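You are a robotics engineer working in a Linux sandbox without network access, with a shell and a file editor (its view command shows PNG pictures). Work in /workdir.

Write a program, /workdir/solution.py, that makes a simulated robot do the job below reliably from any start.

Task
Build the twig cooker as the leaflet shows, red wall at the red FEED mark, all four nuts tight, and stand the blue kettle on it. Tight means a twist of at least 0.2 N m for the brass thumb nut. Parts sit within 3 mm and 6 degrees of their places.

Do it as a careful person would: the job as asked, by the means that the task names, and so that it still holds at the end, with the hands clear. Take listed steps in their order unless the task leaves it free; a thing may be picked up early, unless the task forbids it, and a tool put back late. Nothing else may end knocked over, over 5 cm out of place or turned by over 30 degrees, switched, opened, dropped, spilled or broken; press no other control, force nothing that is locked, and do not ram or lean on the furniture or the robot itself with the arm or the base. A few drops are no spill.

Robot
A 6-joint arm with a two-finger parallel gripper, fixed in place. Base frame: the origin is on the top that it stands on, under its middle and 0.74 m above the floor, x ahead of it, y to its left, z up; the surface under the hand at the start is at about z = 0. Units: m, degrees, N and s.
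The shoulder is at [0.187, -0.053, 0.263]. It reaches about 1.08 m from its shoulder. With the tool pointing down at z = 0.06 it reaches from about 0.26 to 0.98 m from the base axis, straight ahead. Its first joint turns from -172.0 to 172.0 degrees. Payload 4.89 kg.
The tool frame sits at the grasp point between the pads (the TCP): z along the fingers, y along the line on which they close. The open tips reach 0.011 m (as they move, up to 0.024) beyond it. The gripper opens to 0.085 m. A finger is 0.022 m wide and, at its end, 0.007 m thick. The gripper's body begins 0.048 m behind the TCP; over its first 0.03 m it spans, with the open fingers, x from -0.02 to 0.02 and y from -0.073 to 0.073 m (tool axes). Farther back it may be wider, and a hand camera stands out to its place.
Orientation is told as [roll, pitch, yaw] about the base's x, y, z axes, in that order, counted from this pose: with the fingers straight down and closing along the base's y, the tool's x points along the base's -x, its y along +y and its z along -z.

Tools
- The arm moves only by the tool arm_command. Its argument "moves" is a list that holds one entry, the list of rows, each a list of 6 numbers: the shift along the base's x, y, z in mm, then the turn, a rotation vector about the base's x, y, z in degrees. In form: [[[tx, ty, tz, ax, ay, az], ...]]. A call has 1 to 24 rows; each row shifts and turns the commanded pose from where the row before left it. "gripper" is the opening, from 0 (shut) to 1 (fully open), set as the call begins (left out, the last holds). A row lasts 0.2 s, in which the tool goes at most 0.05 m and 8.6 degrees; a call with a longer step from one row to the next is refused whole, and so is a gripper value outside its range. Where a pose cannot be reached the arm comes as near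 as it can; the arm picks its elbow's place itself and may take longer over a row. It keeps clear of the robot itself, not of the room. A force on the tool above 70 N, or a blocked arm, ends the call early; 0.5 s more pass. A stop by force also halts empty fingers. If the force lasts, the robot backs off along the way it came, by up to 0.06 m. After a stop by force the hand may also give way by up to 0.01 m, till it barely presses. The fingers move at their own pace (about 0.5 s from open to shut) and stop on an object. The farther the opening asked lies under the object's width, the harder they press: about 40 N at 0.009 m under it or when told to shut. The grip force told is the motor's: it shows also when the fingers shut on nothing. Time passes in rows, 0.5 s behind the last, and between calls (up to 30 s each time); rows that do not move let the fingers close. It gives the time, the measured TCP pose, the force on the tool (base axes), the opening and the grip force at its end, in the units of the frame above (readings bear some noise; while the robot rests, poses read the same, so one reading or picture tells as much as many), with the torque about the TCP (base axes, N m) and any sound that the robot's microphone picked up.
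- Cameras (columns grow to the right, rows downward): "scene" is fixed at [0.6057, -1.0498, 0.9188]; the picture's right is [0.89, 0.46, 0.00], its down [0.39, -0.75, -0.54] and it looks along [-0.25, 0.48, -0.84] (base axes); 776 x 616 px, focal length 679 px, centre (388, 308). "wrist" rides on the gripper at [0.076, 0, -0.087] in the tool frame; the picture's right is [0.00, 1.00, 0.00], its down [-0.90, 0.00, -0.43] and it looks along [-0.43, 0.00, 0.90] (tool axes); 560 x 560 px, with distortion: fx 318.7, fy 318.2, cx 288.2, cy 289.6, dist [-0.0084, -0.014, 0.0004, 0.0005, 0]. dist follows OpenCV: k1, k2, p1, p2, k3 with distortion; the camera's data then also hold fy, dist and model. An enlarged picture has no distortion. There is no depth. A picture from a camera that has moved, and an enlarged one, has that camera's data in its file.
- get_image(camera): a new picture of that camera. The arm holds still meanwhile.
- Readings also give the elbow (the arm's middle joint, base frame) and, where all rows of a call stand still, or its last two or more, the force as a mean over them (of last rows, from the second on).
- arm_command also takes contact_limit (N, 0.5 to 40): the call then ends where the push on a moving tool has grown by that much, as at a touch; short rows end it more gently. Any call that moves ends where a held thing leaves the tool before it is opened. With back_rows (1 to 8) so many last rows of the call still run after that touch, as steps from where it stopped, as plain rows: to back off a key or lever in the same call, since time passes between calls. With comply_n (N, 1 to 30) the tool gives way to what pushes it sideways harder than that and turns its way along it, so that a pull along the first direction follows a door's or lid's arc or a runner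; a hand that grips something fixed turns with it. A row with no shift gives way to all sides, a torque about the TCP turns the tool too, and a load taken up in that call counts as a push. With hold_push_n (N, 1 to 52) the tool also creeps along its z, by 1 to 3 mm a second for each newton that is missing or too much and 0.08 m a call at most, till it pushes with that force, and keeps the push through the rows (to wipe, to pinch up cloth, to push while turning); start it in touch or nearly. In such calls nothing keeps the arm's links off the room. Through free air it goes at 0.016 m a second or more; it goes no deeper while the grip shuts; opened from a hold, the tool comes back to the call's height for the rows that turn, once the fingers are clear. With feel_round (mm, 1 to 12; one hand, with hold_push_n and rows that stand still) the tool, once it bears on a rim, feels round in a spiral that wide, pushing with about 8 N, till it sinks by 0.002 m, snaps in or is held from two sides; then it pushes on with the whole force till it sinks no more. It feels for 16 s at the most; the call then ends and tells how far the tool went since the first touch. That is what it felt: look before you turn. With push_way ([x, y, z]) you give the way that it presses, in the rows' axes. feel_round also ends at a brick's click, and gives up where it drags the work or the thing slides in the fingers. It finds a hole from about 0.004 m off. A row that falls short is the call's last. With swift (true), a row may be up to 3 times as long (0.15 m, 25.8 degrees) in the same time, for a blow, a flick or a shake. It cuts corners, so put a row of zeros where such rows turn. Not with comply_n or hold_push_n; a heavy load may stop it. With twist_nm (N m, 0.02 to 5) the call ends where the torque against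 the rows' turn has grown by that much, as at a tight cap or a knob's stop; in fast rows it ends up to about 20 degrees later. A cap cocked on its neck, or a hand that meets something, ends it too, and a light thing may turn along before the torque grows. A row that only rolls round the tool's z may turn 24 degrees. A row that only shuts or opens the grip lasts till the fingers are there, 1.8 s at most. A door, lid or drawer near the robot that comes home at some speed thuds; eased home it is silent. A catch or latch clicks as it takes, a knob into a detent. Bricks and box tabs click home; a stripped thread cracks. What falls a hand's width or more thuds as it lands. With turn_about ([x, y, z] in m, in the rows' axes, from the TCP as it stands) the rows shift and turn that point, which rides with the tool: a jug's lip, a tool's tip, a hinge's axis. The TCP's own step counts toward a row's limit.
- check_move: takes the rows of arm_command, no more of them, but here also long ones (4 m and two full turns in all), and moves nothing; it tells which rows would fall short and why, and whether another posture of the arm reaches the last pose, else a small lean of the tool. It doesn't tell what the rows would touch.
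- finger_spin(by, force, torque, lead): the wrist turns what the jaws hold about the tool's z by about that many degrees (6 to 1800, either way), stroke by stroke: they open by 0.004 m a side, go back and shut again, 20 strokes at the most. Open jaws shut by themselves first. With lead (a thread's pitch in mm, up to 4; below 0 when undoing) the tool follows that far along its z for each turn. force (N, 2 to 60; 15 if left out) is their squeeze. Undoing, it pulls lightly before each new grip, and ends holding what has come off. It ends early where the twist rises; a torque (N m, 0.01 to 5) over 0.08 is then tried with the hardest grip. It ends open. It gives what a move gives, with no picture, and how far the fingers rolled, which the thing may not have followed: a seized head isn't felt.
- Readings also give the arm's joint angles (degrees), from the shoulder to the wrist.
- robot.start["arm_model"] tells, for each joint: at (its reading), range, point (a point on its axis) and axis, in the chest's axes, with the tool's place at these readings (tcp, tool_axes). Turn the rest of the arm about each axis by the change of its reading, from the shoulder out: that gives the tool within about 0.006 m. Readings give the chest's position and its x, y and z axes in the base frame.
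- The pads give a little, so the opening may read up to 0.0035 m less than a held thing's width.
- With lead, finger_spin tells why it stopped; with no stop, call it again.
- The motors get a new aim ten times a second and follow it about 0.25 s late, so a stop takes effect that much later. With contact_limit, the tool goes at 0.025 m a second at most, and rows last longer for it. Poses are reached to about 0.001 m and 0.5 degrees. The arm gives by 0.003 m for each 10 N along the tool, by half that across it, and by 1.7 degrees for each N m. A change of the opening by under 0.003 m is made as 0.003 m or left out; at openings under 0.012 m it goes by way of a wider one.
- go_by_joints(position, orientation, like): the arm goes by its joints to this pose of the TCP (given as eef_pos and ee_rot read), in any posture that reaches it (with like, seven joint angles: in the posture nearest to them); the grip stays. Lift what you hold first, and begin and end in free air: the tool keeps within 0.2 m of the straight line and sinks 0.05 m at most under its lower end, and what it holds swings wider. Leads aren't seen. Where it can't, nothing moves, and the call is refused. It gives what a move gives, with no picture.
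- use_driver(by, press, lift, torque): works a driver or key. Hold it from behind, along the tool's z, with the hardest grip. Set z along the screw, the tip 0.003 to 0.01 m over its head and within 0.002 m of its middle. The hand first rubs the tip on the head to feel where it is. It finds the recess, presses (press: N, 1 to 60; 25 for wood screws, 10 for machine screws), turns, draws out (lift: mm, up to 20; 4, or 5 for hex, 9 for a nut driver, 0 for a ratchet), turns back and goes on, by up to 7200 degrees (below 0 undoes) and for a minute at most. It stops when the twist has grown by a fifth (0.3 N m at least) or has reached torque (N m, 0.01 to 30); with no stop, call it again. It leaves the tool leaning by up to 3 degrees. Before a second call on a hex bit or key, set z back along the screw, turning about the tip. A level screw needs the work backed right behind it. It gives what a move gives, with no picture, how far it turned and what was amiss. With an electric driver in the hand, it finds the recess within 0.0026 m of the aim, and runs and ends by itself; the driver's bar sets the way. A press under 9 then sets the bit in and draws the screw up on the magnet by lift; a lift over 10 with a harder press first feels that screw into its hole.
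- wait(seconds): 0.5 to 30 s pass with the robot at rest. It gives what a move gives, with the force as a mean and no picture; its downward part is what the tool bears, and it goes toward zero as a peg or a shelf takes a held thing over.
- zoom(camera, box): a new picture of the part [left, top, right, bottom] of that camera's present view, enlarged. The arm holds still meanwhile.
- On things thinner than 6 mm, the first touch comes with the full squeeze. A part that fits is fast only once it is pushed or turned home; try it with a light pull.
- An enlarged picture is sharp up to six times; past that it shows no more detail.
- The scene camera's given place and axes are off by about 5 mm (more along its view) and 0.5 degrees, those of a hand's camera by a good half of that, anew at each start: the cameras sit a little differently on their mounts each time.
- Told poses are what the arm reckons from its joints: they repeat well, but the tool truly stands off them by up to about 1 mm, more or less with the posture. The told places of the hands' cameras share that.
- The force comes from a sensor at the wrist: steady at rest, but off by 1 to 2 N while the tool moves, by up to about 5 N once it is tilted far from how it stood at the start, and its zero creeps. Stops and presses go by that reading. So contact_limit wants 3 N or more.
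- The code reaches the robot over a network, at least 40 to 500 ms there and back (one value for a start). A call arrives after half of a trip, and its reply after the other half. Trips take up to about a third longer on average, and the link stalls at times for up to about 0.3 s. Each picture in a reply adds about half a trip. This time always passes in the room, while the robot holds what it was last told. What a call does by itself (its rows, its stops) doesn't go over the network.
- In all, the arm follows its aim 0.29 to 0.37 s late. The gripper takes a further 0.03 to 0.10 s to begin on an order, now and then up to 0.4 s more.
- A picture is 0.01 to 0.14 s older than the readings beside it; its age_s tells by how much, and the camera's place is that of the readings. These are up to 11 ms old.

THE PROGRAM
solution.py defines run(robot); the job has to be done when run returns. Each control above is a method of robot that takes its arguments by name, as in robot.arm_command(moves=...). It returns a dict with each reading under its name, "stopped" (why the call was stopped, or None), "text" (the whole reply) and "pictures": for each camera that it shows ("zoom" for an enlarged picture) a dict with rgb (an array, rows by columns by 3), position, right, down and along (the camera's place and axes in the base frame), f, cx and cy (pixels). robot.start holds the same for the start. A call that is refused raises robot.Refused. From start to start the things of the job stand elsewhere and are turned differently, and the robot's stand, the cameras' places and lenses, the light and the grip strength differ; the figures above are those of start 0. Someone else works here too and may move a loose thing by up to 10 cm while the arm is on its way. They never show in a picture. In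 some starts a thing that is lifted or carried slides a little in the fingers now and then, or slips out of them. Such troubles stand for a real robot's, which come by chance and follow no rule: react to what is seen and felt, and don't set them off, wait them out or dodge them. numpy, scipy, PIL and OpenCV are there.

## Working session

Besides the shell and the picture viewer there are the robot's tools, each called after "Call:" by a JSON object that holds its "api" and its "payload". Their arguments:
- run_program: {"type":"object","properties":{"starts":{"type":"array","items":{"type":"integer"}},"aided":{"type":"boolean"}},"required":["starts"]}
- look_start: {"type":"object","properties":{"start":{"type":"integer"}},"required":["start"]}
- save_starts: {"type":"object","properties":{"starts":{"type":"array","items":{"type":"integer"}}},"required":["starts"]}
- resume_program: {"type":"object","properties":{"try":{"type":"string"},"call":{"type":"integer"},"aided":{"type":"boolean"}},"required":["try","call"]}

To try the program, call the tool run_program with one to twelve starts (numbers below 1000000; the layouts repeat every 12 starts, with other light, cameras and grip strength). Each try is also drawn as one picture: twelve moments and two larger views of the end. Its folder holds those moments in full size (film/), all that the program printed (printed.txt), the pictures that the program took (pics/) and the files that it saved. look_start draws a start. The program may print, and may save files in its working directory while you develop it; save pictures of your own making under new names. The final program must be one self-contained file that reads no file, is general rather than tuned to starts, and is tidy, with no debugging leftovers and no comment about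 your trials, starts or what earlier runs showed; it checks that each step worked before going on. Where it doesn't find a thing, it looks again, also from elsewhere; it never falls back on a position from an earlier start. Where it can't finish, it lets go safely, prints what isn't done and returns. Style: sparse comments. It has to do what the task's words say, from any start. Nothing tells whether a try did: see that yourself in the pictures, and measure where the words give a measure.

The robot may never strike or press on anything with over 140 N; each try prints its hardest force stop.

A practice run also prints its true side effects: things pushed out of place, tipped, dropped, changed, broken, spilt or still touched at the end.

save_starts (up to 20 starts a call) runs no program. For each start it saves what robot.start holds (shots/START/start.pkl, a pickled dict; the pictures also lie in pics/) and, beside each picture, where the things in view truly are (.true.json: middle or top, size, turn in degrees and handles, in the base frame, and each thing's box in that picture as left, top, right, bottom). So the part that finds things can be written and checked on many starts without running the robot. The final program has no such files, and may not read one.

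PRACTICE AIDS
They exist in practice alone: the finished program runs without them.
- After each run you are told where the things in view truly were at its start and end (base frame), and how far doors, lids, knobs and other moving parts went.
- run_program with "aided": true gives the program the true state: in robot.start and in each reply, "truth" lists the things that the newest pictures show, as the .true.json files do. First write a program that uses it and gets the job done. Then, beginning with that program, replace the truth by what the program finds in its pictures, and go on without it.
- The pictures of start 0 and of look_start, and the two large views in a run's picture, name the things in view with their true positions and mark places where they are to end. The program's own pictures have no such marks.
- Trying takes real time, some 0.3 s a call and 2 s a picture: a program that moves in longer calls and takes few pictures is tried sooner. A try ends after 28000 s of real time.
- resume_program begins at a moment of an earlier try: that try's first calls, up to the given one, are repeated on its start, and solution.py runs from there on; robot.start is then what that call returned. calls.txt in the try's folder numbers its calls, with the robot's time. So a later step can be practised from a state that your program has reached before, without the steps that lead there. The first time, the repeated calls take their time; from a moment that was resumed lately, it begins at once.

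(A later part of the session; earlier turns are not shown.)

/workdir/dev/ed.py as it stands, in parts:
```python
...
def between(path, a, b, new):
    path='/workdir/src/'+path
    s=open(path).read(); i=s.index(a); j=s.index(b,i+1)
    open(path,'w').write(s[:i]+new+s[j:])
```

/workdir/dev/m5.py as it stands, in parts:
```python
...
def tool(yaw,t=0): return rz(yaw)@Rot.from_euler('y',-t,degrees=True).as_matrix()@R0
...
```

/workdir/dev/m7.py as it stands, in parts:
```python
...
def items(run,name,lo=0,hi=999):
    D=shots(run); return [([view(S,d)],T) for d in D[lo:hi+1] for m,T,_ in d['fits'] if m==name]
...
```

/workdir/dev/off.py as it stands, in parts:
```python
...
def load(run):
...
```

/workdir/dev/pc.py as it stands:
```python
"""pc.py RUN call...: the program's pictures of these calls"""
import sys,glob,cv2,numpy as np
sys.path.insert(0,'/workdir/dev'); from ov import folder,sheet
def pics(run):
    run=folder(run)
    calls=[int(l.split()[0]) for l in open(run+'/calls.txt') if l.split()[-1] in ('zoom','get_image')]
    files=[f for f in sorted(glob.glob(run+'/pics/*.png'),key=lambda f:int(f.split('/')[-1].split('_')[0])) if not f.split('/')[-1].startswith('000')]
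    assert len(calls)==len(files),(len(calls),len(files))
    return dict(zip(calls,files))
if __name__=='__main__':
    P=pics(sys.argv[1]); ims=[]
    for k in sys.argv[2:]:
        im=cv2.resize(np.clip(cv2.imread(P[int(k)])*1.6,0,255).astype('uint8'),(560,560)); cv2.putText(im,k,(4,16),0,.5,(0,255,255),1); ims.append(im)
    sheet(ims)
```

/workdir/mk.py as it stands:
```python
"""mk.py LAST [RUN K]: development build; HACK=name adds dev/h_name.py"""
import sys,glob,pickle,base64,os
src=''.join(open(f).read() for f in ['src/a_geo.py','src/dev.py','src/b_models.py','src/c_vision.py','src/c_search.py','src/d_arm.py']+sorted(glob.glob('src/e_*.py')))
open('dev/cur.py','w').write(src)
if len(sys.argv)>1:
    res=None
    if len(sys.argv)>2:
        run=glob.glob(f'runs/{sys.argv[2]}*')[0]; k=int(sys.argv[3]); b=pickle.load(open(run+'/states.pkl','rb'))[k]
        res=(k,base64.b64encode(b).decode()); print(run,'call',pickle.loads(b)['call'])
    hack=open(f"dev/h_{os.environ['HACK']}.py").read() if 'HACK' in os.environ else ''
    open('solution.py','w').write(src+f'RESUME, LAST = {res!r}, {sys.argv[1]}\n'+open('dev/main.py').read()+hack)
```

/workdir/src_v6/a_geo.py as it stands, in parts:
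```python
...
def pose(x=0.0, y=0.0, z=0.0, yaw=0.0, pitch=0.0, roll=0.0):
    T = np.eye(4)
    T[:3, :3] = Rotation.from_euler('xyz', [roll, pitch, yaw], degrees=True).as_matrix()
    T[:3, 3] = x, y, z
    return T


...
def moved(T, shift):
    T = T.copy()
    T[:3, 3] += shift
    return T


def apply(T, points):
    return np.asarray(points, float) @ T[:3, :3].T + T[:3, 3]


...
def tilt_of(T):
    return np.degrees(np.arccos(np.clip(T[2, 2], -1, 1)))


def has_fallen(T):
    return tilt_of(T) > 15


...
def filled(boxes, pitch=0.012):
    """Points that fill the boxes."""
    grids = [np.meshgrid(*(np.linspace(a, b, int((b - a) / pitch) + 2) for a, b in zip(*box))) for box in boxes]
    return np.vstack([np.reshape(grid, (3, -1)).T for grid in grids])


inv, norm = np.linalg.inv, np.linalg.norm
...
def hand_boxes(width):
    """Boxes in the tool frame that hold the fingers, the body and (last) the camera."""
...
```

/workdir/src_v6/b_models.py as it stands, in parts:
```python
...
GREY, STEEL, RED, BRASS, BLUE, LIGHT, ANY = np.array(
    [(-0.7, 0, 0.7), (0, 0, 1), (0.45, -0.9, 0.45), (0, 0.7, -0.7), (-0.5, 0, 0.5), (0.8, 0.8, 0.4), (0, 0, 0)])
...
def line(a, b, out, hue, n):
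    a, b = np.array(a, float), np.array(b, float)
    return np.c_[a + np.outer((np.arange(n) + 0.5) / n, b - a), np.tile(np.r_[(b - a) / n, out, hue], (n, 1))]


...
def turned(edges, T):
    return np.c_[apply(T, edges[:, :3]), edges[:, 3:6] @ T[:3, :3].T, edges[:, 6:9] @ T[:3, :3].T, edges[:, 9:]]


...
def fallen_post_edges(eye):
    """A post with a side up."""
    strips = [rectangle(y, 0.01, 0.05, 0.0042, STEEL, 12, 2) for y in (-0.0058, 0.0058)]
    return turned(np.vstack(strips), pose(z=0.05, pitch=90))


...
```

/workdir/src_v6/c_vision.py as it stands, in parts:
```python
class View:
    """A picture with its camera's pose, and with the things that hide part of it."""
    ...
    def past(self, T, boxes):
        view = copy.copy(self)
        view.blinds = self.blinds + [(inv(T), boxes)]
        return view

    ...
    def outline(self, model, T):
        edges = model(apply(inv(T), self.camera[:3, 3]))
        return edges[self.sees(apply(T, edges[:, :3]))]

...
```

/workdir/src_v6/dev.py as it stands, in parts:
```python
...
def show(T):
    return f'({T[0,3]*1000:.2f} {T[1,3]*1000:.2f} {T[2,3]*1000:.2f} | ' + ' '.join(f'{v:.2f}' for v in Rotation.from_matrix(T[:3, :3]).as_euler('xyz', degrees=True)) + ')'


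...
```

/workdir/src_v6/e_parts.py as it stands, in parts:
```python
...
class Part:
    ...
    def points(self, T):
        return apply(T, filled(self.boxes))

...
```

View /workdir/runs/030_start408/film.png

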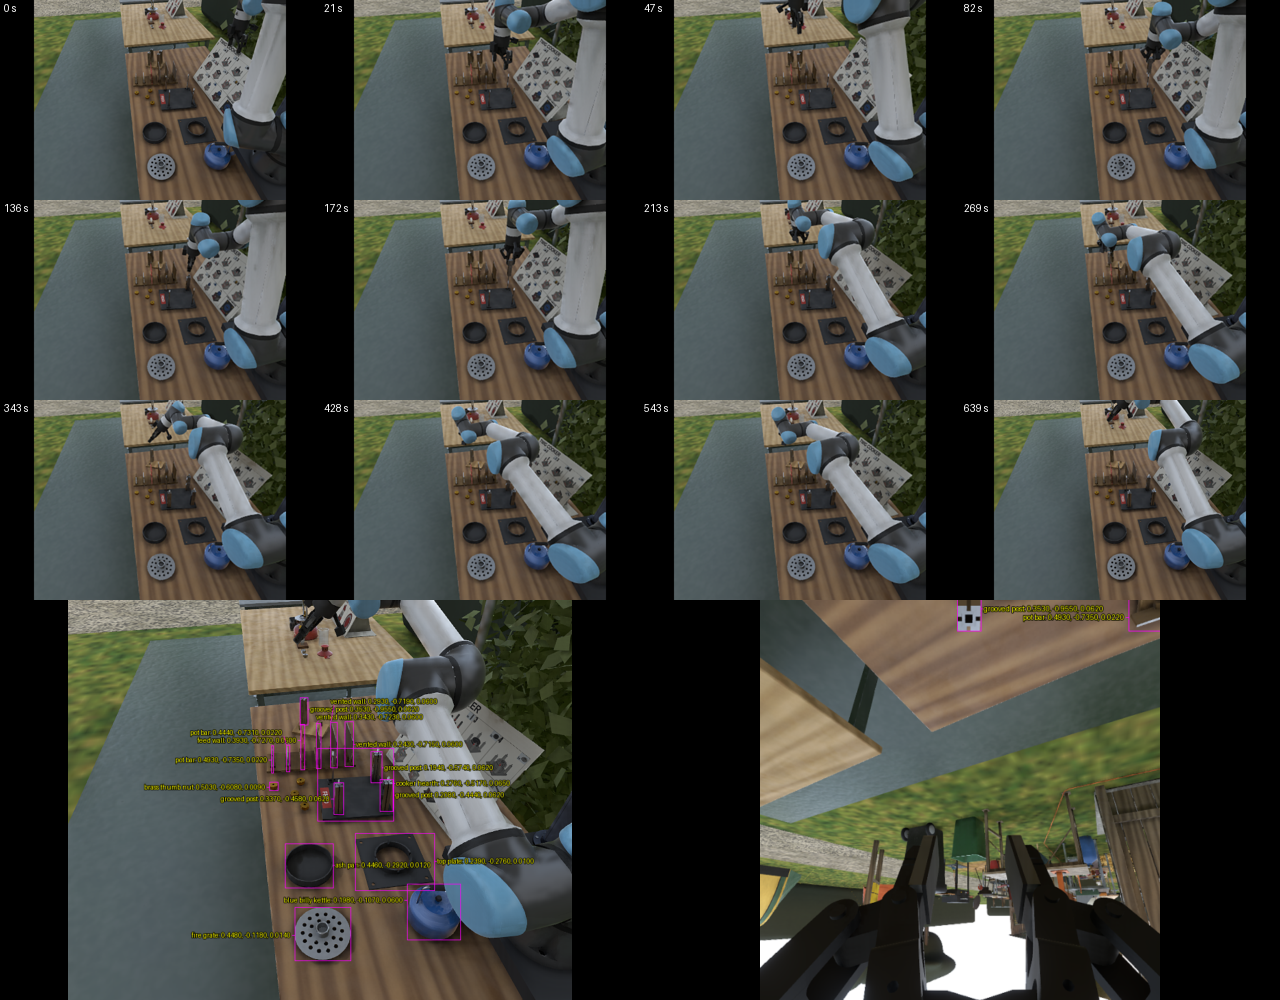

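```bash
cd /workdir && python dev/pc.py 030_start408 93 104 106 108 111 159 161 163 165 169 171 173
```

```text
(no output)
```

View /workdir/v/a.png

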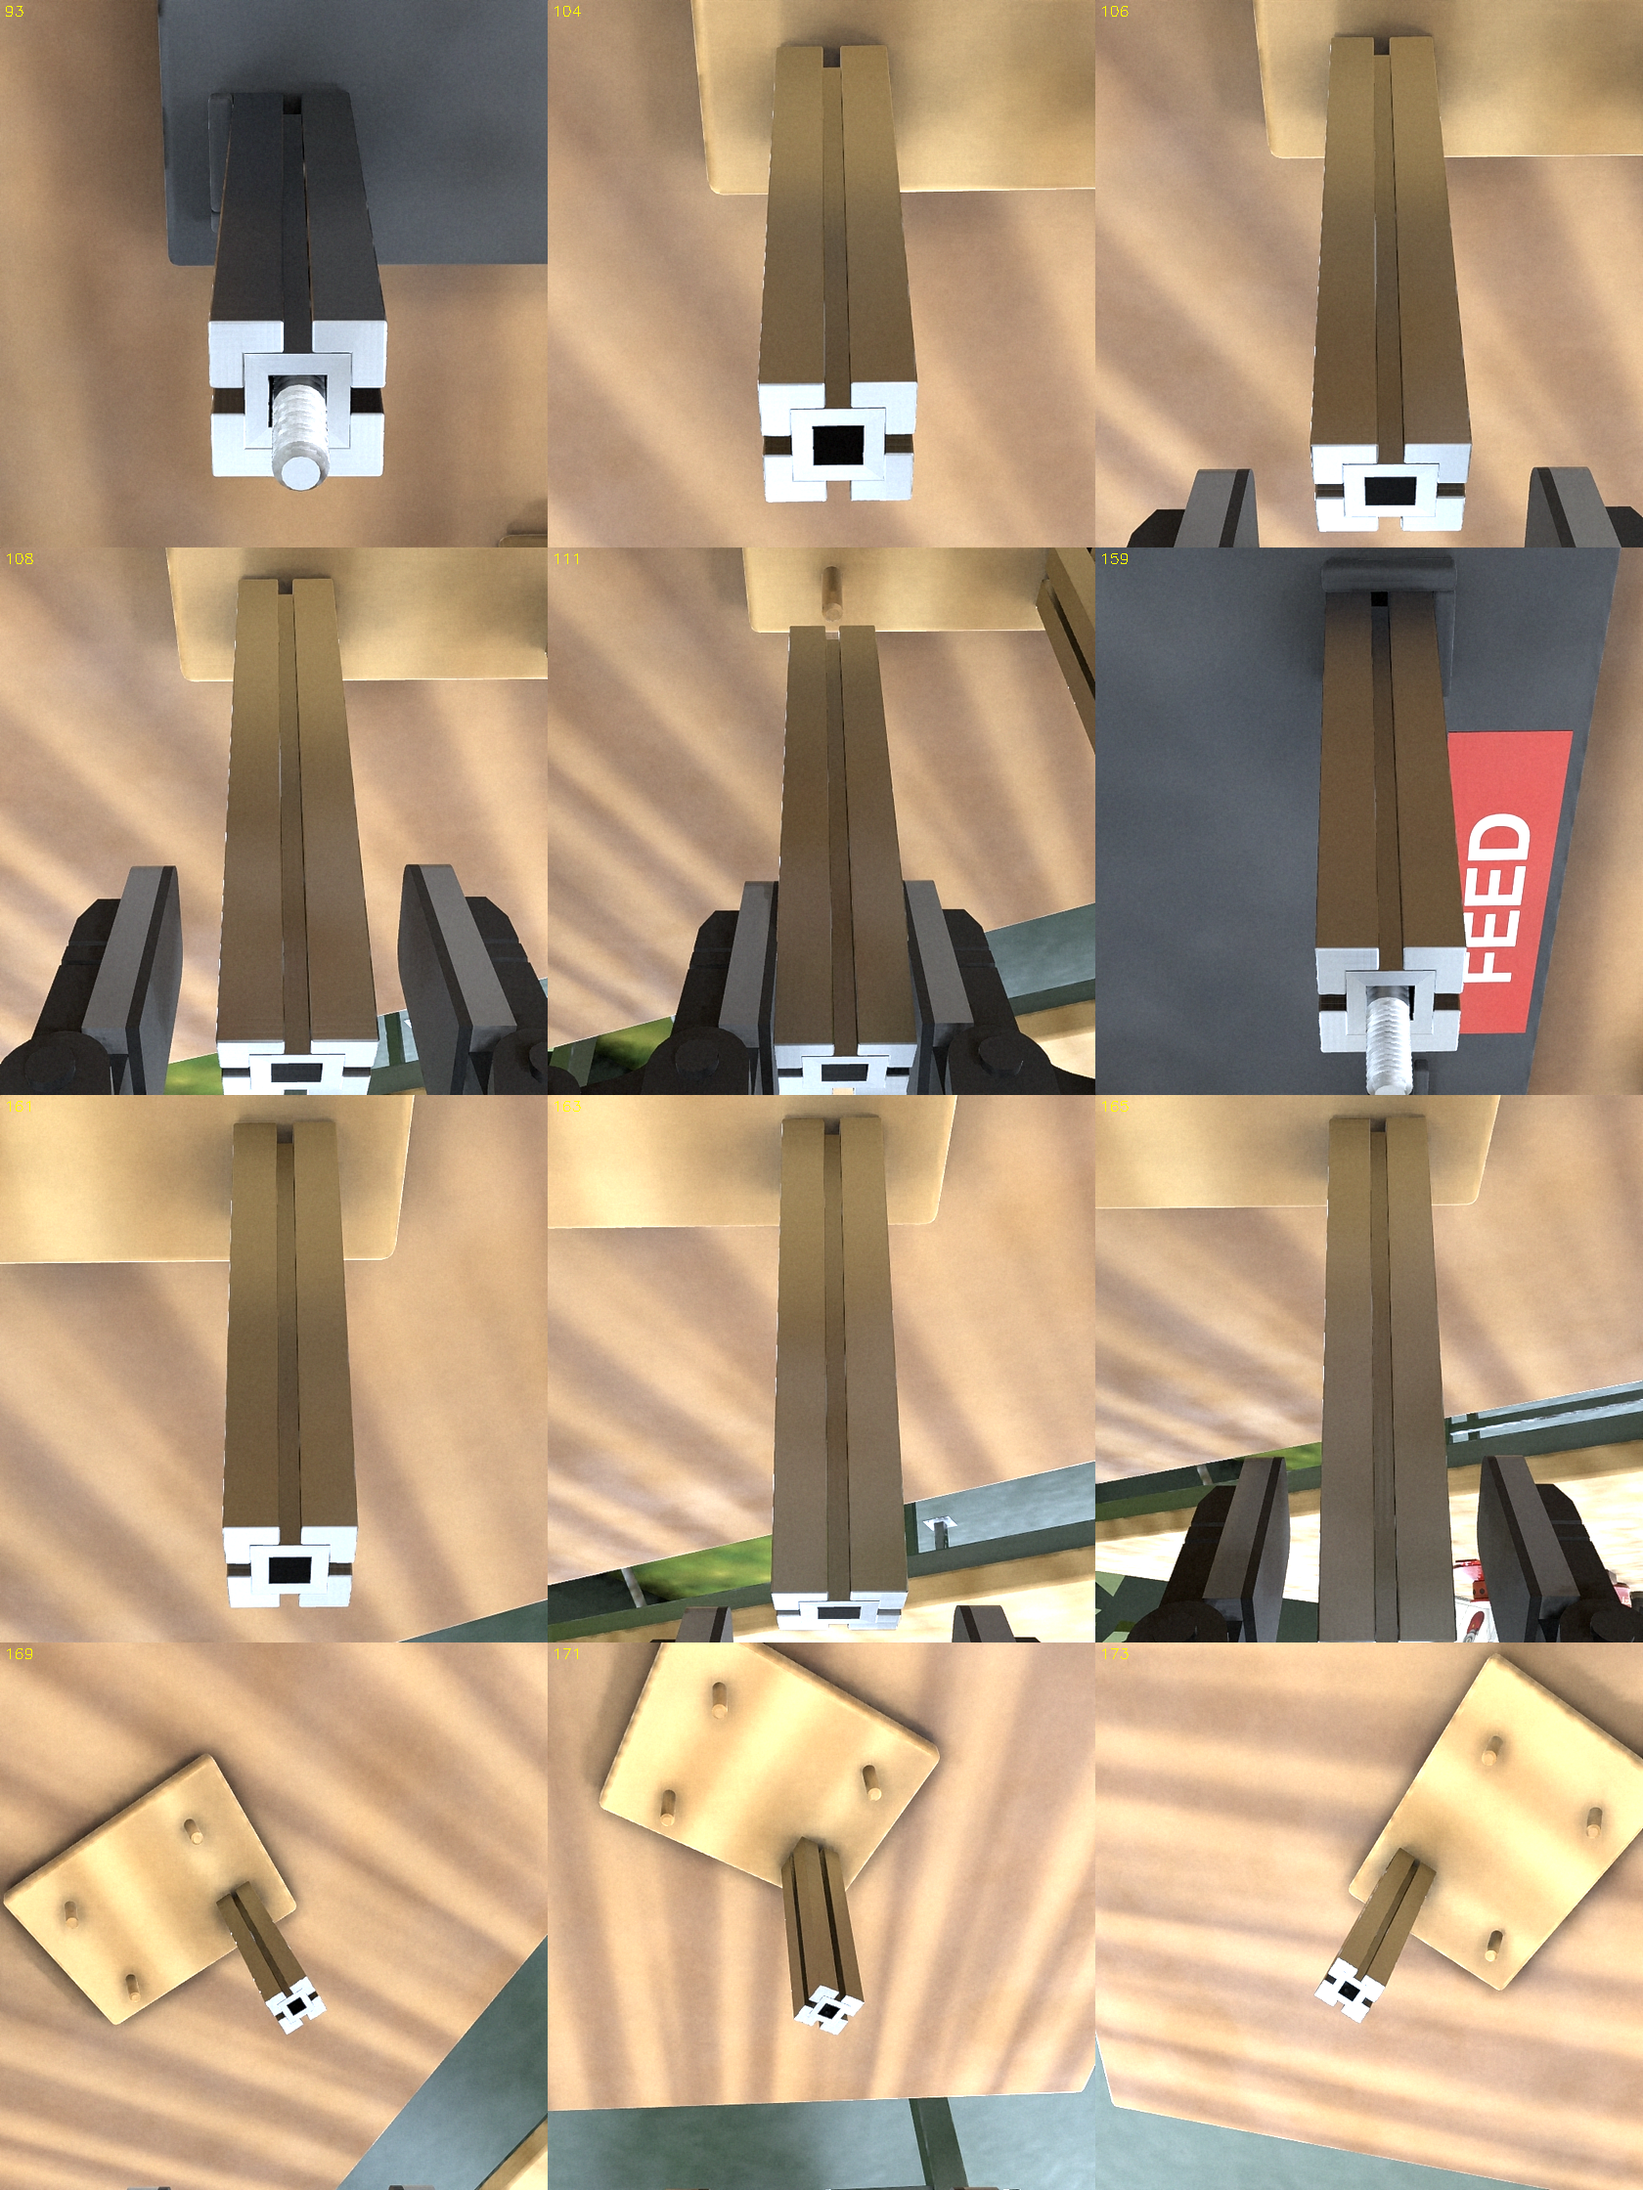

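```bash
cd /workdir && cat src/a_geo.py | sed -n 1,106p; cat > /tmp/e.py <<'E'
import sys; sys.path.insert(0,'dev')
from ed import sub, between
f='b_models.py'
between(f,"def post_edges(eye):","def fallen_post_edges(eye):",'''def post_top():
    side = np.vstack([line((0.01, s * 0.0026, 0.1), (0.01, s * 0.009, 0.1), (1, 0, 0), STEEL, 2) for s in (1, -1)]
                     + [line((0.00325, -0.0025, 0.1), (0.00325, 0.0025, 0.1), (1, 0, 0), -STEEL, 2)])
    return np.vstack([turned(side, pose(yaw=a)) for a in (0, 90, 180, 270)])


def post_face(eye):
    face = [line((0.01, y, 0.002), (0.01, y, 0.098), (0, np.sign(y), 0), ANY, n)
            for y, n in ((-0.01, 16), (0.01, 16), (-0.0016, 8), (0.0016, 8))]
    face += [line((0.01, s * 0.0024, z), (0.01, s * 0.0092, z), (0, 0, 1), ANY, 4) for s in (1, -1) for z in (0, 0.1)]
    return turned(np.vstack(face), pose(yaw=90 * round(np.arctan2(eye[1], eye[0]) * 2 / np.pi)))


def post_edges(eye):
    return post_top() if eye[2] > 0.135 else post_face(eye)


def held_post_edges(eye):
    return np.vstack([post_face(eye), post_top()]) if eye[2] > 0.135 else post_face(eye)


''')
E
cat dev/ed.py
```

```text
"""Builds the twig cooker as its leaflet shows and stands the kettle on it.

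Poses are 4 x 4 matrices in the base frame. A part's frame lies at the middle of its underside.
"""
import copy
from dataclasses import dataclass
from functools import cache

import cv2
import numpy as np
from scipy.ndimage import gaussian_filter1d
from scipy.spatial import ConvexHull, KDTree
from scipy.spatial.transform import Rotation

UP = np.array([0.0, 0.0, 1.0])


class Trouble(Exception):
    """A step did not work."""


def pose(x=0.0, y=0.0, z=0.0, yaw=0.0, pitch=0.0, roll=0.0):
    T = np.eye(4)
    T[:3, :3] = Rotation.from_euler('xyz', [roll, pitch, yaw], degrees=True).as_matrix()
    T[:3, 3] = x, y, z
    return T


def nudge(v):
    T = np.eye(4)
    T[:3, :3] = cv2.Rodrigues(np.array(v[3:6], float))[0]
    T[:3, 3] = v[:3]
    return T


def moved(T, shift):
    T = T.copy()
    T[:3, 3] += shift
    return T


def apply(T, points):
    return np.asarray(points, float) @ T[:3, :3].T + T[:3, 3]


def turn_between(A, B):
    return Rotation.from_matrix(B[:3, :3] @ A[:3, :3].T).as_rotvec(degrees=True)


def yaw_of(T):
    return np.degrees(np.arctan2(-T[0, 1], T[1, 1]))


def tilt_of(T):
    return np.degrees(np.arccos(np.clip(T[2, 2], -1, 1)))


def has_fallen(T):
    return tilt_of(T) > 15


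def apart(A, B):
    return norm(A[:2, 3] - B[:2, 3])


def block(hx, hy, z0, z1, x=0.0, y=0.0):
    return np.array([[(x - hx, y - hy, z0), (x + hx, y + hy, z1)]])


def hidden(points, eye, boxes):
    rays, behind = points - eye + 1e-9, np.zeros(points.shape[:-1], bool)
    for low, high in boxes:
        a, b = (low - eye) / rays, (high - eye) / rays
        behind |= np.minimum(a, b).max(-1) < np.minimum(np.maximum(a, b).min(-1), 1)
    return behind


def filled(boxes, pitch=0.012):
    """Points that fill the boxes."""
    grids = [np.meshgrid(*(np.linspace(a, b, int((b - a) / pitch) + 2) for a, b in zip(*box))) for box in boxes]
    return np.vstack([np.reshape(grid, (3, -1)).T for grid in grids])


inv, norm = np.linalg.inv, np.linalg.norm
DOWN = np.diag([-1.0, 1.0, -1.0, 1.0])
CAMERA = pose(0.076, 0, -0.087, pitch=-25.5) @ pose(yaw=90)


def hand_boxes(width):
    """Boxes in the tool frame that hold the fingers, the body and (last) the camera."""
    tip, h = 0.024 - 0.013 * (max(width, 0) / 0.085) ** 2.5, width / 2
    finger = [((-0.012, h, tip - 0.04), (0.012, h + 0.014, tip)),
              ((-0.016, h + 0.004, tip - 0.07), (0.016, h + 0.022, tip - 0.03)),
              ((-0.02, h * 0.6 + 0.001, -0.09), (0.02, h * 0.5 + 0.04, tip - 0.052)),
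              ((-0.02, 0, -0.09), (0.02, 0.073, -0.054))]
    other = [((a[0], -b[1], a[2]), (b[0], -a[1], b[2])) for a, b in finger]
    rest = [((-0.056, -0.038, -0.24), (0.038, 0.038, -0.075)), ((0.04, -0.013, -0.13), (0.1, 0.013, -0.083))]
    return np.array(finger + other + rest)


def clearance(tool, width, points):
    boxes, q = hand_boxes(width), apply(inv(tool), points)
    q = q[norm(q, axis=1) < 0.2, None]
    return np.maximum(boxes[:, 0] - q, q - boxes[:, 1]).max(2).min(initial=1.0)


def sub(path, old, new, n=1):
    path='/workdir/src/'+path
    s=open(path).read(); assert s.count(old)>=1, (path, old[:60]); assert n==0 or s.count(old)==n, (path, old[:60], s.count(old))
    open(path,'w').write(s.replace(old,new))
def between(path, a, b, new):
    path='/workdir/src/'+path
    s=open(path).read(); i=s.index(a); j=s.index(b,i+1)
    open(path,'w').write(s[:i]+new+s[j:])
```

```bash
cd /workdir && cat > dev/vis.py <<'E'
"""how many outline pieces each grasp's checks can see"""
import sys,numpy as np
sys.path.insert(0,'/workdir/dev'); from ov import lib
S=lib()
def view(tool,width,points):
    cam=tool@S.CAMERA; box=[0,0,560,560]
    if points is not None:
        q=S.apply(S.inv(cam),points); uv=np.clip(q[:,:2]/np.maximum(q[:,2:],0.01)*319+289,0,560)
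        half=np.clip(np.ptp(uv,axis=0).max()/2+14,60,280); m=np.clip((uv.min(0)+uv.max(0))/2,half,560-half); box=[int(v) for v in np.r_[m-half,m+half]]
    if box[2]-box[0]>500: box=[0,0,560,560]
    k=560/(box[2]-box[0])
    p=dict(rgb=np.zeros((560,560,3)),f=319*k,cx=(289-box[0])*k,cy=(289-box[1])*k,right=cam[:3,0],down=cam[:3,1],along=cam[:3,2],position=cam[:3,3])
    return S.View(p).past(tool,S.hand_boxes(width)[:-2])
for part in S.PARTS:
    rows={}
    cases=[(S.pose(z=part.rest),G,'up') for G in part.grasps]
    cases+=[(L@A,G,f'lie{i}') for i,L in enumerate(part.lies) if S.has_fallen(L) and part.turning for A in part.alike for G in part.turning]
    for P,G,name in cases:
        T=P@G
        if T[2,2]>-0.45: continue
        w=part.width+0.016
        hov=max(0.16-(S.filled(S.hand_boxes(w),1)@T[2,:3]).min(),T[2,3]+0.04)-T[2,3]
        pts=None if S.has_fallen(P) else part.points(P)
        n=[len(view(S.moved(T,S.UP*u),w,pts).outline(part.outline(P),P)) for u in (hov,0.03,0)]
        n.append(len(view(T,part.width,np.vstack([part.points(S.moved(P,-S.UP*s)) for s in (0,.025)])).outline(part.held,P)))
        n.append(len(view(S.moved(T,S.UP*0.06),w,part.points(P)).outline(part.edges if part.unseen else part.held,P)))
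        n+= [len(view(S.moved(T,S.UP*u),w,pts).outline(part.held,P)) for u in (0.03,0)]
        key=(name,round(S.tilt_of(T@S.DOWN))*int(np.sign(round(T[2,0],3)) or 1))
        rows[key]=np.minimum(rows.get(key,n),n)
    print(part.name); print('   ',' '.join(f'{k[0]}{k[1]:+d}:{"/".join(map(str,v))}' for k,v in sorted(rows.items())))
E
python mk.py; python dev/vis.py | head -12; python /tmp/e.py; python mk.py; echo; python dev/vis.py
```

```text
kettle
    up-38:79/74/80/79/77/74/80 up-32:78/75/77/76/77/75/77 up-31:77/71/64/63/77/71/64 up-30:78/76/76/76/78/76/76 up-26:76/59/60/60/76/59/60 up-23:77/77/72/68/77/77/72 up-20:78/78/76/76/78/78/76 up-16:77/78/70/67/77/78/70 up-10:78/78/72/70/78/78/72 up+0:78/74/66/66/78/74/66 up+10:74/64/60/62/74/64/60 up+12:71/73/67/60/70/73/67 up+16:65/68/60/55/65/68/60 up+20:64/58/58/56/64/58/58 up+23:59/64/55/51/64/64/55 up+24:66/52/52/50/64/52/52 up+26:58/47/52/47/59/47/52 up+30:54/52/50/44/54/52/50 up+31:50/42/50/43/51/42/50 up+32:50/52/46/44/55/52/46 up+38:40/37/44/38/45/37/44
grate
    up-20:136/129/102/95/136/129/102 up-10:136/121/101/90/136/121/101 up+0:136/116/100/90/130/116/100 up+10:136/110/98/88/121/110/98 up+20:132/105/93/85/110/105/93
top plate
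    up-10:92/71/57/78/123/105/86 up+0:88/69/57/83/117/107/87 up+10:87/66/54/83/113/104/85
ash pan
    up-12:48/37/24/27/64/57/34 up+0:48/35/23/29/59/53/34 up+12:42/36/25/30/56/52/35
post
    lie0-45:56/56/56/82/88/88/88 lie0-38:56/56/56/83/88/88/88 lie0-32:56/56/56/84/88/88/88 lie0-15:56/56/56/83/88/88/88 lie0+0:56/56/56/60/64/64/64 lie0+15:56/56/56/59/64/64/64 lie0+32:56/56/56/60/64/64/64 lie0+38:56/56/56/60/64/64/64 lie0+45:56/56/56/60/64/64/64 lie1-45:56/56/56/82/88/88/88 lie1-38:56/56/56/83/88/88/88 lie1-32:56/56/56/84/88/88/88 lie1-15:56/56/56/83/88/88/88 lie1+0:56/56/56/60/64/64/64 lie1+15:56/56/56/59/64/64/64 lie1+32:56/56/56/60/64/64/64 lie1+38:56/56/56/60/64/64/64 lie1+45:56/56/56/60/64/64/64 up-40:24/24/24/61/88/88/64 up-34:24/24/24/61/88/88/64 up-28:24/24/24/61/88/88/64 up-22:24/24/24/80/88/88/88 up-16:24/24/24/77/88/88/88 up-8:24/24/24/77/88/88/88 up+0:24/24/24/77/88/88/88 up+8:24/24/24/77/88/88/88 up+16:24/24/24/79/88/88/88
feed wall
    up-30:44/44/44/36/44/48/48 up-20:44/44/44/38/44/48/48 up-10:44/44/44/36/44/48/48 up+0:44/44/44/38/44/48/48 up+10:44/44/42/28/44/40/40 up+20:44/44/40/28/44/40/38 up+30:44/44/38/24/44/40/36

kettle
    up-38:79/74/80/79/77/74/80 up-32:78/75/77/76/77/75/77 up-31:77/71/64/63/77/71/64 up-30:78/76/76/76/78/76/76 up-26:76/59/60/60/76/59/60 up-23:77/77/72/68/77/77/72 up-20:78/78/76/76/78/78/76 up-16:77/78/70/67/77/78/70 up-10:78/78/72/70/78/78/72 up+0:78/74/66/66/78/74/66 up+10:74/64/60/62/74/64/60 up+12:71/73/67/60/70/73/67 up+16:65/68/60/55/65/68/60 up+20:64/58/58/56/64/58/58 up+23:59/64/55/51/64/64/55 up+24:66/52/52/50/64/52/52 up+26:58/47/52/47/59/47/52 up+30:54/52/50/44/54/52/50 up+31:50/42/50/43/51/42/50 up+32:50/52/46/44/55/52/46 up+38:40/37/44/38/45/37/44
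grate
    up-20:136/129/102/95/136/129/102 up-10:136/121/101/90/136/121/101 up+0:136/116/100/90/130/116/100 up+10:136/110/98/88/121/110/98 up+20:132/105/93/85/110/105/93
top plate
    up-10:92/71/57/78/123/105/86 up+0:88/69/57/83/117/107/87 up+10:87/66/54/83/113/104/85
ash pan
    up-12:48/37/24/27/64/57/34 up+0:48/35/23/29/59/53/34 up+12:42/36/25/30/56/52/35
post
    lie0-45:56/56/56/82/88/88/88 lie0-38:56/56/56/83/88/88/88 lie0-32:56/56/56/84/88/88/88 lie0-15:56/56/56/83/88/88/88 lie0+0:56/56/56/60/64/64/64 lie0+15:56/56/56/59/64/64/64 lie0+32:56/56/56/60/64/64/64 lie0+38:56/56/56/60/64/64/64 lie0+45:56/56/56/60/64/64/64 lie1-45:56/56/56/82/88/88/88 lie1-38:56/56/56/83/88/88/88 lie1-32:56/56/56/84/88/88/88 lie1-15:56/56/56/83/88/88/88 lie1+0:56/56/56/60/64/64/64 lie1+15:56/56/56/59/64/64/64 lie1+32:56/56/56/60/64/64/64 lie1+38:56/56/56/60/64/64/64 lie1+45:56/56/56/60/64/64/64 up-40:24/24/64/61/88/88/64 up-34:24/24/64/61/88/88/64 up-28:24/24/64/61/88/88/64 up-22:24/24/24/80/88/88/88 up-16:24/24/24/77/88/88/88 up-8:24/24/24/77/88/88/88 up+0:24/24/24/77/88/88/88 up+8:24/24/24/77/88/88/88 up+16:24/24/24/79/88/88/88
feed wall
    up-30:44/44/44/36/44/48/48 up-20:44/44/44/38/44/48/48 up-10:44/44/44/36/44/48/48 up+0:44/44/44/38/44/48/48 up+10:44/44/42/28/44/40/40 up+20:44/44/40/28/44/40/38 up+30:44/44/38/24/44/40/36
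vented wall
    up-30:44/44/44/36/44/48/48 up-20:44/44/44/38/44/48/48 up-10:44/44/44/36/44/48/48 up+0:44/44/44/38/44/48/48 up+10:44/44/42/28/44/40/40 up+20:44/44/40/28/44/40/38 up+30:44/44/38/24/44/40/36
nut
    lie0-62:0/36/36/28/26/30/28 lie0-61:37/29/36/24/25/24/24 lie0-58:41/36/30/36/25/26/36 lie0-52:35/36/30/26/24/26/26 lie0-47:43/36/36/26/25/25/26 lie0-45:42/36/36/26/24/26/26 lie0-43:44/33/36/22/24/23/22 lie0-38:42/36/36/26/24/24/26 lie0-33:35/36/36/22/24/24/22 lie0-15:44/38/36/24/24/24/24 lie0+0:36/44/42/24/24/24/24 lie0+15:38/38/38/24/24/24/24 lie0+30:36/40/42/24/24/21/24 lie0+33:38/31/38/24/13/22/24 lie0+38:38/38/38/24/24/24/24 lie0+45:38/36/36/24/24/24/24 lie0+47:14/32/38/24/8/22/24 lie0+52:0/29/36/24/7/21/24 lie0+58:0/29/36/24/8/22/24 lie0+60:37/25/42/24/24/7/24 lie0+61:38/24/38/24/20/6/24 lie0+62:36/34/44/24/24/24/24 lie1-62:31/42/36/24/25/20/24 lie1-58:39/36/44/24/25/16/24 lie1-57:37/36/38/24/24/24/24 lie1-47:45/37/38/24/24/24/24 lie1-46:36/35/44/24/24/24/24 lie1-45:44/33/36/24/24/18/24 lie1-44:36/31/36/24/24/17/24 lie1-37:38/36/44/24/24/24/24 lie1-35:37/36/38/24/24/24/24 lie1-31:36/36/36/28/26/31/28 lie1-26:36/36/30/36/26/27/36 lie1-25:36/30/36/28/26/36/28 lie1-24:35/36/36/24/25/24/24 lie1-22:36/38/38/24/24/24/24 lie1-15:36/36/30/36/26/26/36 lie1-8:36/36/36/26/26/26/26 lie1-1:36/36/36/26/24/26/26 lie1+1:34/36/38/24/24/24/24 lie1+8:44/36/36/24/24/24/24 lie1+15:44/34/36/24/24/24/24 lie1+22:38/36/36/24/24/24/24 lie1+24:36/36/36/24/25/24/24 lie1+25:42/44/44/24/24/24/24 lie1+26:44/35/36/24/24/24/24 lie1+31:43/43/44/24/20/24/24 lie1+35:24/36/36/24/22/25/24 lie1+37:42/42/42/24/24/24/24 lie1+44:36/30/30/24/17/17/24 lie1+45:36/27/36/26/25/21/26 lie1+46:0/36/42/24/20/24/24 lie1+47:36/26/36/26/19/20/26 lie1+57:28/22/36/24/0/15/24 lie1+58:36/22/36/28/15/8/28 lie1+62:36/19/30/36/10/7/36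 lie2+57:36/36/36/22/22/22/22 up-28:24/24/24/24/24/24/24 up-14:26/24/24/24/24/24/24 up+0:26/24/24/24/26/24/24 up+14:26/26/26/26/26/26/26 up+28:36/30/28/28/30/30/28
bar with its notch down
    up-10:44/44/44/37/44/42/42 up+0:44/44/44/36/44/40/40 up+10:44/44/44/36/44/40/40
bar with its notch up
    up-10:44/44/44/38/44/42/42 up+0:44/44/44/38/44/42/42 up+10:44/44/44/36/44/40/40
```

```bash
cd /workdir && cat > /tmp/c.py <<'E'
import sys,glob,json,pickle,numpy as np
sys.path.insert(0,'/workdir/dev'); from ov import lib
S=lib()
for f in sorted(glob.glob('shots/*/start.pkl'))[:40]:
    s=pickle.load(open(f,'rb')); p=s['pictures']['wrist']
    r,pi,y=s['ee_rot']; T=S.pose(*s['eef_pos'],y,pi,r)@S.DOWN
    C=np.eye(4); C[:3,:3]=np.c_[p['right'],p['down'],p['along']]; C[:3,3]=p['position']
    print(f, S.show(S.inv(S.CAMERA)@S.inv(T)@C), p['f'],p['cx'],p['cy'],p['rgb'].shape, S.show(S.inv(T)@C))
E
python /tmp/c.py; cat runs/030_start408/pics/000_wrist.json; ls runs/030_start408/pics | head -5
```

```text
shots/0/start.pkl (-0.50 0.09 0.27 | -0.06 -0.12 -0.01) 318.7 288.2 289.6 (560, 560, 3) (75.80 -0.50 -86.80 | -25.56 -0.11 90.04)
shots/1/start.pkl (-0.75 -0.57 -0.09 | -0.08 -0.00 0.00) 318.7 288.2 289.6 (560, 560, 3) (76.55 -0.75 -86.84 | -25.58 0.00 90.01)
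shots/10/start.pkl (0.30 -1.07 -0.07 | 0.06 0.02 0.08) 318.7 288.2 289.6 (560, 560, 3) (77.00 0.30 -86.60 | -25.43 0.05 90.06)
shots/11/start.pkl (0.80 -0.76 -0.03 | -0.04 0.01 0.03) 318.7 288.2 289.6 (560, 560, 3) (76.70 0.80 -86.70 | -25.54 0.02 90.02)
shots/14/start.pkl (0.05 -0.08 0.40 | -0.05 -0.02 0.07) 318.7 288.2 289.6 (560, 560, 3) (75.90 0.05 -86.60 | -25.55 0.01 90.07)
shots/2/start.pkl (1.00 -0.76 0.19 | -0.02 -0.07 -0.05) 318.7 288.2 289.6 (560, 560, 3) (76.60 1.00 -86.50 | -25.52 -0.09 89.98)
shots/26/start.pkl (-0.50 -0.84 0.37 | -0.03 -0.05 -0.02) 318.7 288.2 289.6 (560, 560, 3) (76.60 -0.50 -86.30 | -25.53 -0.05 90.01)
shots/3/start.pkl (0.07 -0.19 0.50 | 0.02 -0.04 -0.11) 318.7 288.2 289.6 (560, 560, 3) (75.95 0.07 -86.47 | -25.48 -0.08 89.92)
shots/36/start.pkl (-0.80 0.01 0.45 | -0.01 -0.08 -0.02) 318.7 288.2 289.6 (560, 560, 3) (75.80 -0.80 -86.60 | -25.51 -0.08 90.01)
shots/37/start.pkl (0.60 -0.76 0.19 | 0.03 0.05 0.04) 318.7 288.2 289.6 (560, 560, 3) (76.60 0.60 -86.50 | -25.47 0.07 90.01)
shots/38/start.pkl (-0.63 -0.36 0.05 | 0.03 0.08 0.04) 318.7 288.2 289.6 (560, 560, 3) (76.30 -0.63 -86.80 | -25.47 0.09 90.00)
shots/39/start.pkl (0.22 0.17 0.45 | -0.04 0.06 0.03) 318.7 288.2 289.6 (560, 560, 3) (75.65 0.22 -86.67 | -25.54 0.07 90.00)
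shots/4/start.pkl (0.57 -0.90 0.02 | -0.04 0.02 -0.07) 318.7 288.2 289.6 (560, 560, 3) (76.80 0.57 -86.60 | -25.54 -0.01 89.93)
shots/41/start.pkl (-0.47 -0.22 0.45 | 0.01 -0.10 -0.07) 318.7 288.2 289.6 (560, 560, 3) (76.00 -0.47 -86.50 | -25.49 -0.12 89.98)
shots/48/start.pkl (1.10 -0.36 0.05 | 0.10 -0.05 -0.00) 318.7 288.2 289.6 (560, 560, 3) (76.30 1.10 -86.80 | -25.40 -0.04 90.02)
shots/49/start.pkl (0.30 0.19 0.53 | 0.03 -0.09 0.02) 318.7 288.2 289.6 (560, 560, 3) (75.60 0.30 -86.60 | -25.47 -0.07 90.06)
shots/5/start.pkl (-0.70 0.10 0.49 | 0.08 -0.02 0.01) 318.7 288.2 289.6 (560, 560, 3) (75.70 -0.70 -86.60 | -25.42 -0.02 90.01)
shots/50/start.pkl (-0.50 0.09 0.04 | -0.02 0.06 0.01) 318.7 288.2 289.6 (560, 560, 3) (75.90 -0.50 -87.00 | -25.52 0.06 89.98)
shots/51/start.pkl (0.50 -0.22 0.23 | -0.03 0.05 -0.07) 318.7 288.2 289.6 (560, 560, 3) (76.10 0.50 -86.70 | -25.53 0.02 89.91)
shots/53/start.pkl (0.03 0.53 0.62 | 0.05 -0.11 0.11) 318.7 288.2 289.6 (560, 560, 3) (75.25 0.03 -86.67 | -25.45 -0.05 90.14)
shots/6/start.pkl (0.40 -0.08 0.40 | 0.01 0.10 -0.04) 318.7 288.2 289.6 (560, 560, 3) (75.90 0.40 -86.60 | -25.49 0.07 89.92)
shots/60/start.pkl (0.83 -0.98 0.20 | 0.02 -0.03 -0.02) 318.7 288.2 289.6 (560, 560, 3) (76.80 0.83 -86.40 | -25.48 -0.03 89.99)
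shots/62/start.pkl (-0.33 0.05 0.36 | -0.03 -0.01 -0.01) 318.7 288.2 289.6 (560, 560, 3) (75.80 -0.33 -86.70 | -25.53 -0.02 89.99)
shots/63/start.pkl (-0.50 -0.49 0.32 | -0.06 -0.06 0.03) 318.7 288.2 289.6 (560, 560, 3) (76.30 -0.50 -86.50 | -25.56 -0.04 90.06)
shots/65/start.pkl (-0.50 -0.15 0.67 | -0.12 -0.04 -0.06) 318.7 288.2 289.6 (560, 560, 3) (75.85 -0.50 -86.33 | -25.62 -0.06 89.96)
shots/7/start.pkl (-0.60 0.01 0.45 | -0.04 -0.10 0.07) 318.7 288.2 289.6 (560, 560, 3) (75.80 -0.60 -86.60 | -25.54 -0.07 90.10)
shots/72/start.pkl (-0.05 0.03 0.53 | 0.02 0.07 0.01) 318.7 288.2 289.6 (560, 560, 3) (75.75 -0.05 -86.53 | -25.48 0.07 89.98)
shots/74/start.pkl (-0.50 -0.98 0.20 | 0.02 0.06 0.01) 318.7 288.2 289.6 (560, 560, 3) (76.80 -0.50 -86.40 | -25.48 0.06 89.99)
shots/8/start.pkl (-0.45 -0.04 0.54 | 0.06 -0.09 -0.02) 318.7 288.2 289.6 (560, 560, 3) (75.80 -0.45 -86.50 | -25.44 -0.09 90.02)
shots/86/start.pkl (-0.35 0.26 0.27 | 0.03 0.05 0.13) 318.7 288.2 289.6 (560, 560, 3) (75.65 -0.35 -86.87 | -25.47 0.10 90.09)
shots/9/start.pkl (0.12 -0.93 -0.26 | 0.10 0.07 -0.05) 318.7 288.2 289.6 (560, 560, 3) (76.95 0.12 -86.83 | -25.40 0.04 89.92)
shots/98/start.pkl (-0.55 -0.11 0.35 | 0.03 0.02 0.06) 318.7 288.2 289.6 (560, 560, 3) (75.95 -0.55 -86.63 | -25.47 0.04 90.05)
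{"position": [-0.1094, -0.5603, 0.3638], "right": [0.0006, 1.0, 0.0002], "down": [0.9019, -0.0006, 0.4321], "along": [0.4321, -0.0001, -0.9019], "f": 318.7, "cx": 288.2, "cy": 289.6, "fy": 318.2, "dist": [-0.0084, -0.014, 0.0004, 0.0005, 0], "model": "radial", "age_s": 0.046}000_scene.json
000_scene.png
000_wrist.json
000_wrist.png
011_scene.json
```

Call:
{"api": "save_starts", "payload": {"starts": [408,409,410,411,412,413,414,415,416,417,418,419]}}

```text
shots/408: start.pkl, pics/000_scene.true.json, pics/000_wrist.true.json
shots/409: start.pkl, pics/000_scene.true.json, pics/000_wrist.true.json
shots/410: start.pkl, pics/000_scene.true.json, pics/000_wrist.true.json
shots/411: start.pkl, pics/000_scene.true.json, pics/000_wrist.true.json
shots/412: start.pkl, pics/000_scene.true.json, pics/000_wrist.true.json
shots/413: start.pkl, pics/000_scene.true.json, pics/000_wrist.true.json
shots/414: start.pkl, pics/000_scene.true.json, pics/000_wrist.true.json
shots/415: start.pkl, pics/000_scene.true.json, pics/000_wrist.true.json
shots/416: start.pkl, pics/000_scene.true.json, pics/000_wrist.true.json
shots/417: start.pkl, pics/000_scene.true.json, pics/000_wrist.true.json
shots/418: start.pkl, pics/000_scene.true.json, pics/000_wrist.true.json
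shots/419: start.pkl, pics/000_scene.true.json, pics/000_wrist.true.json
```

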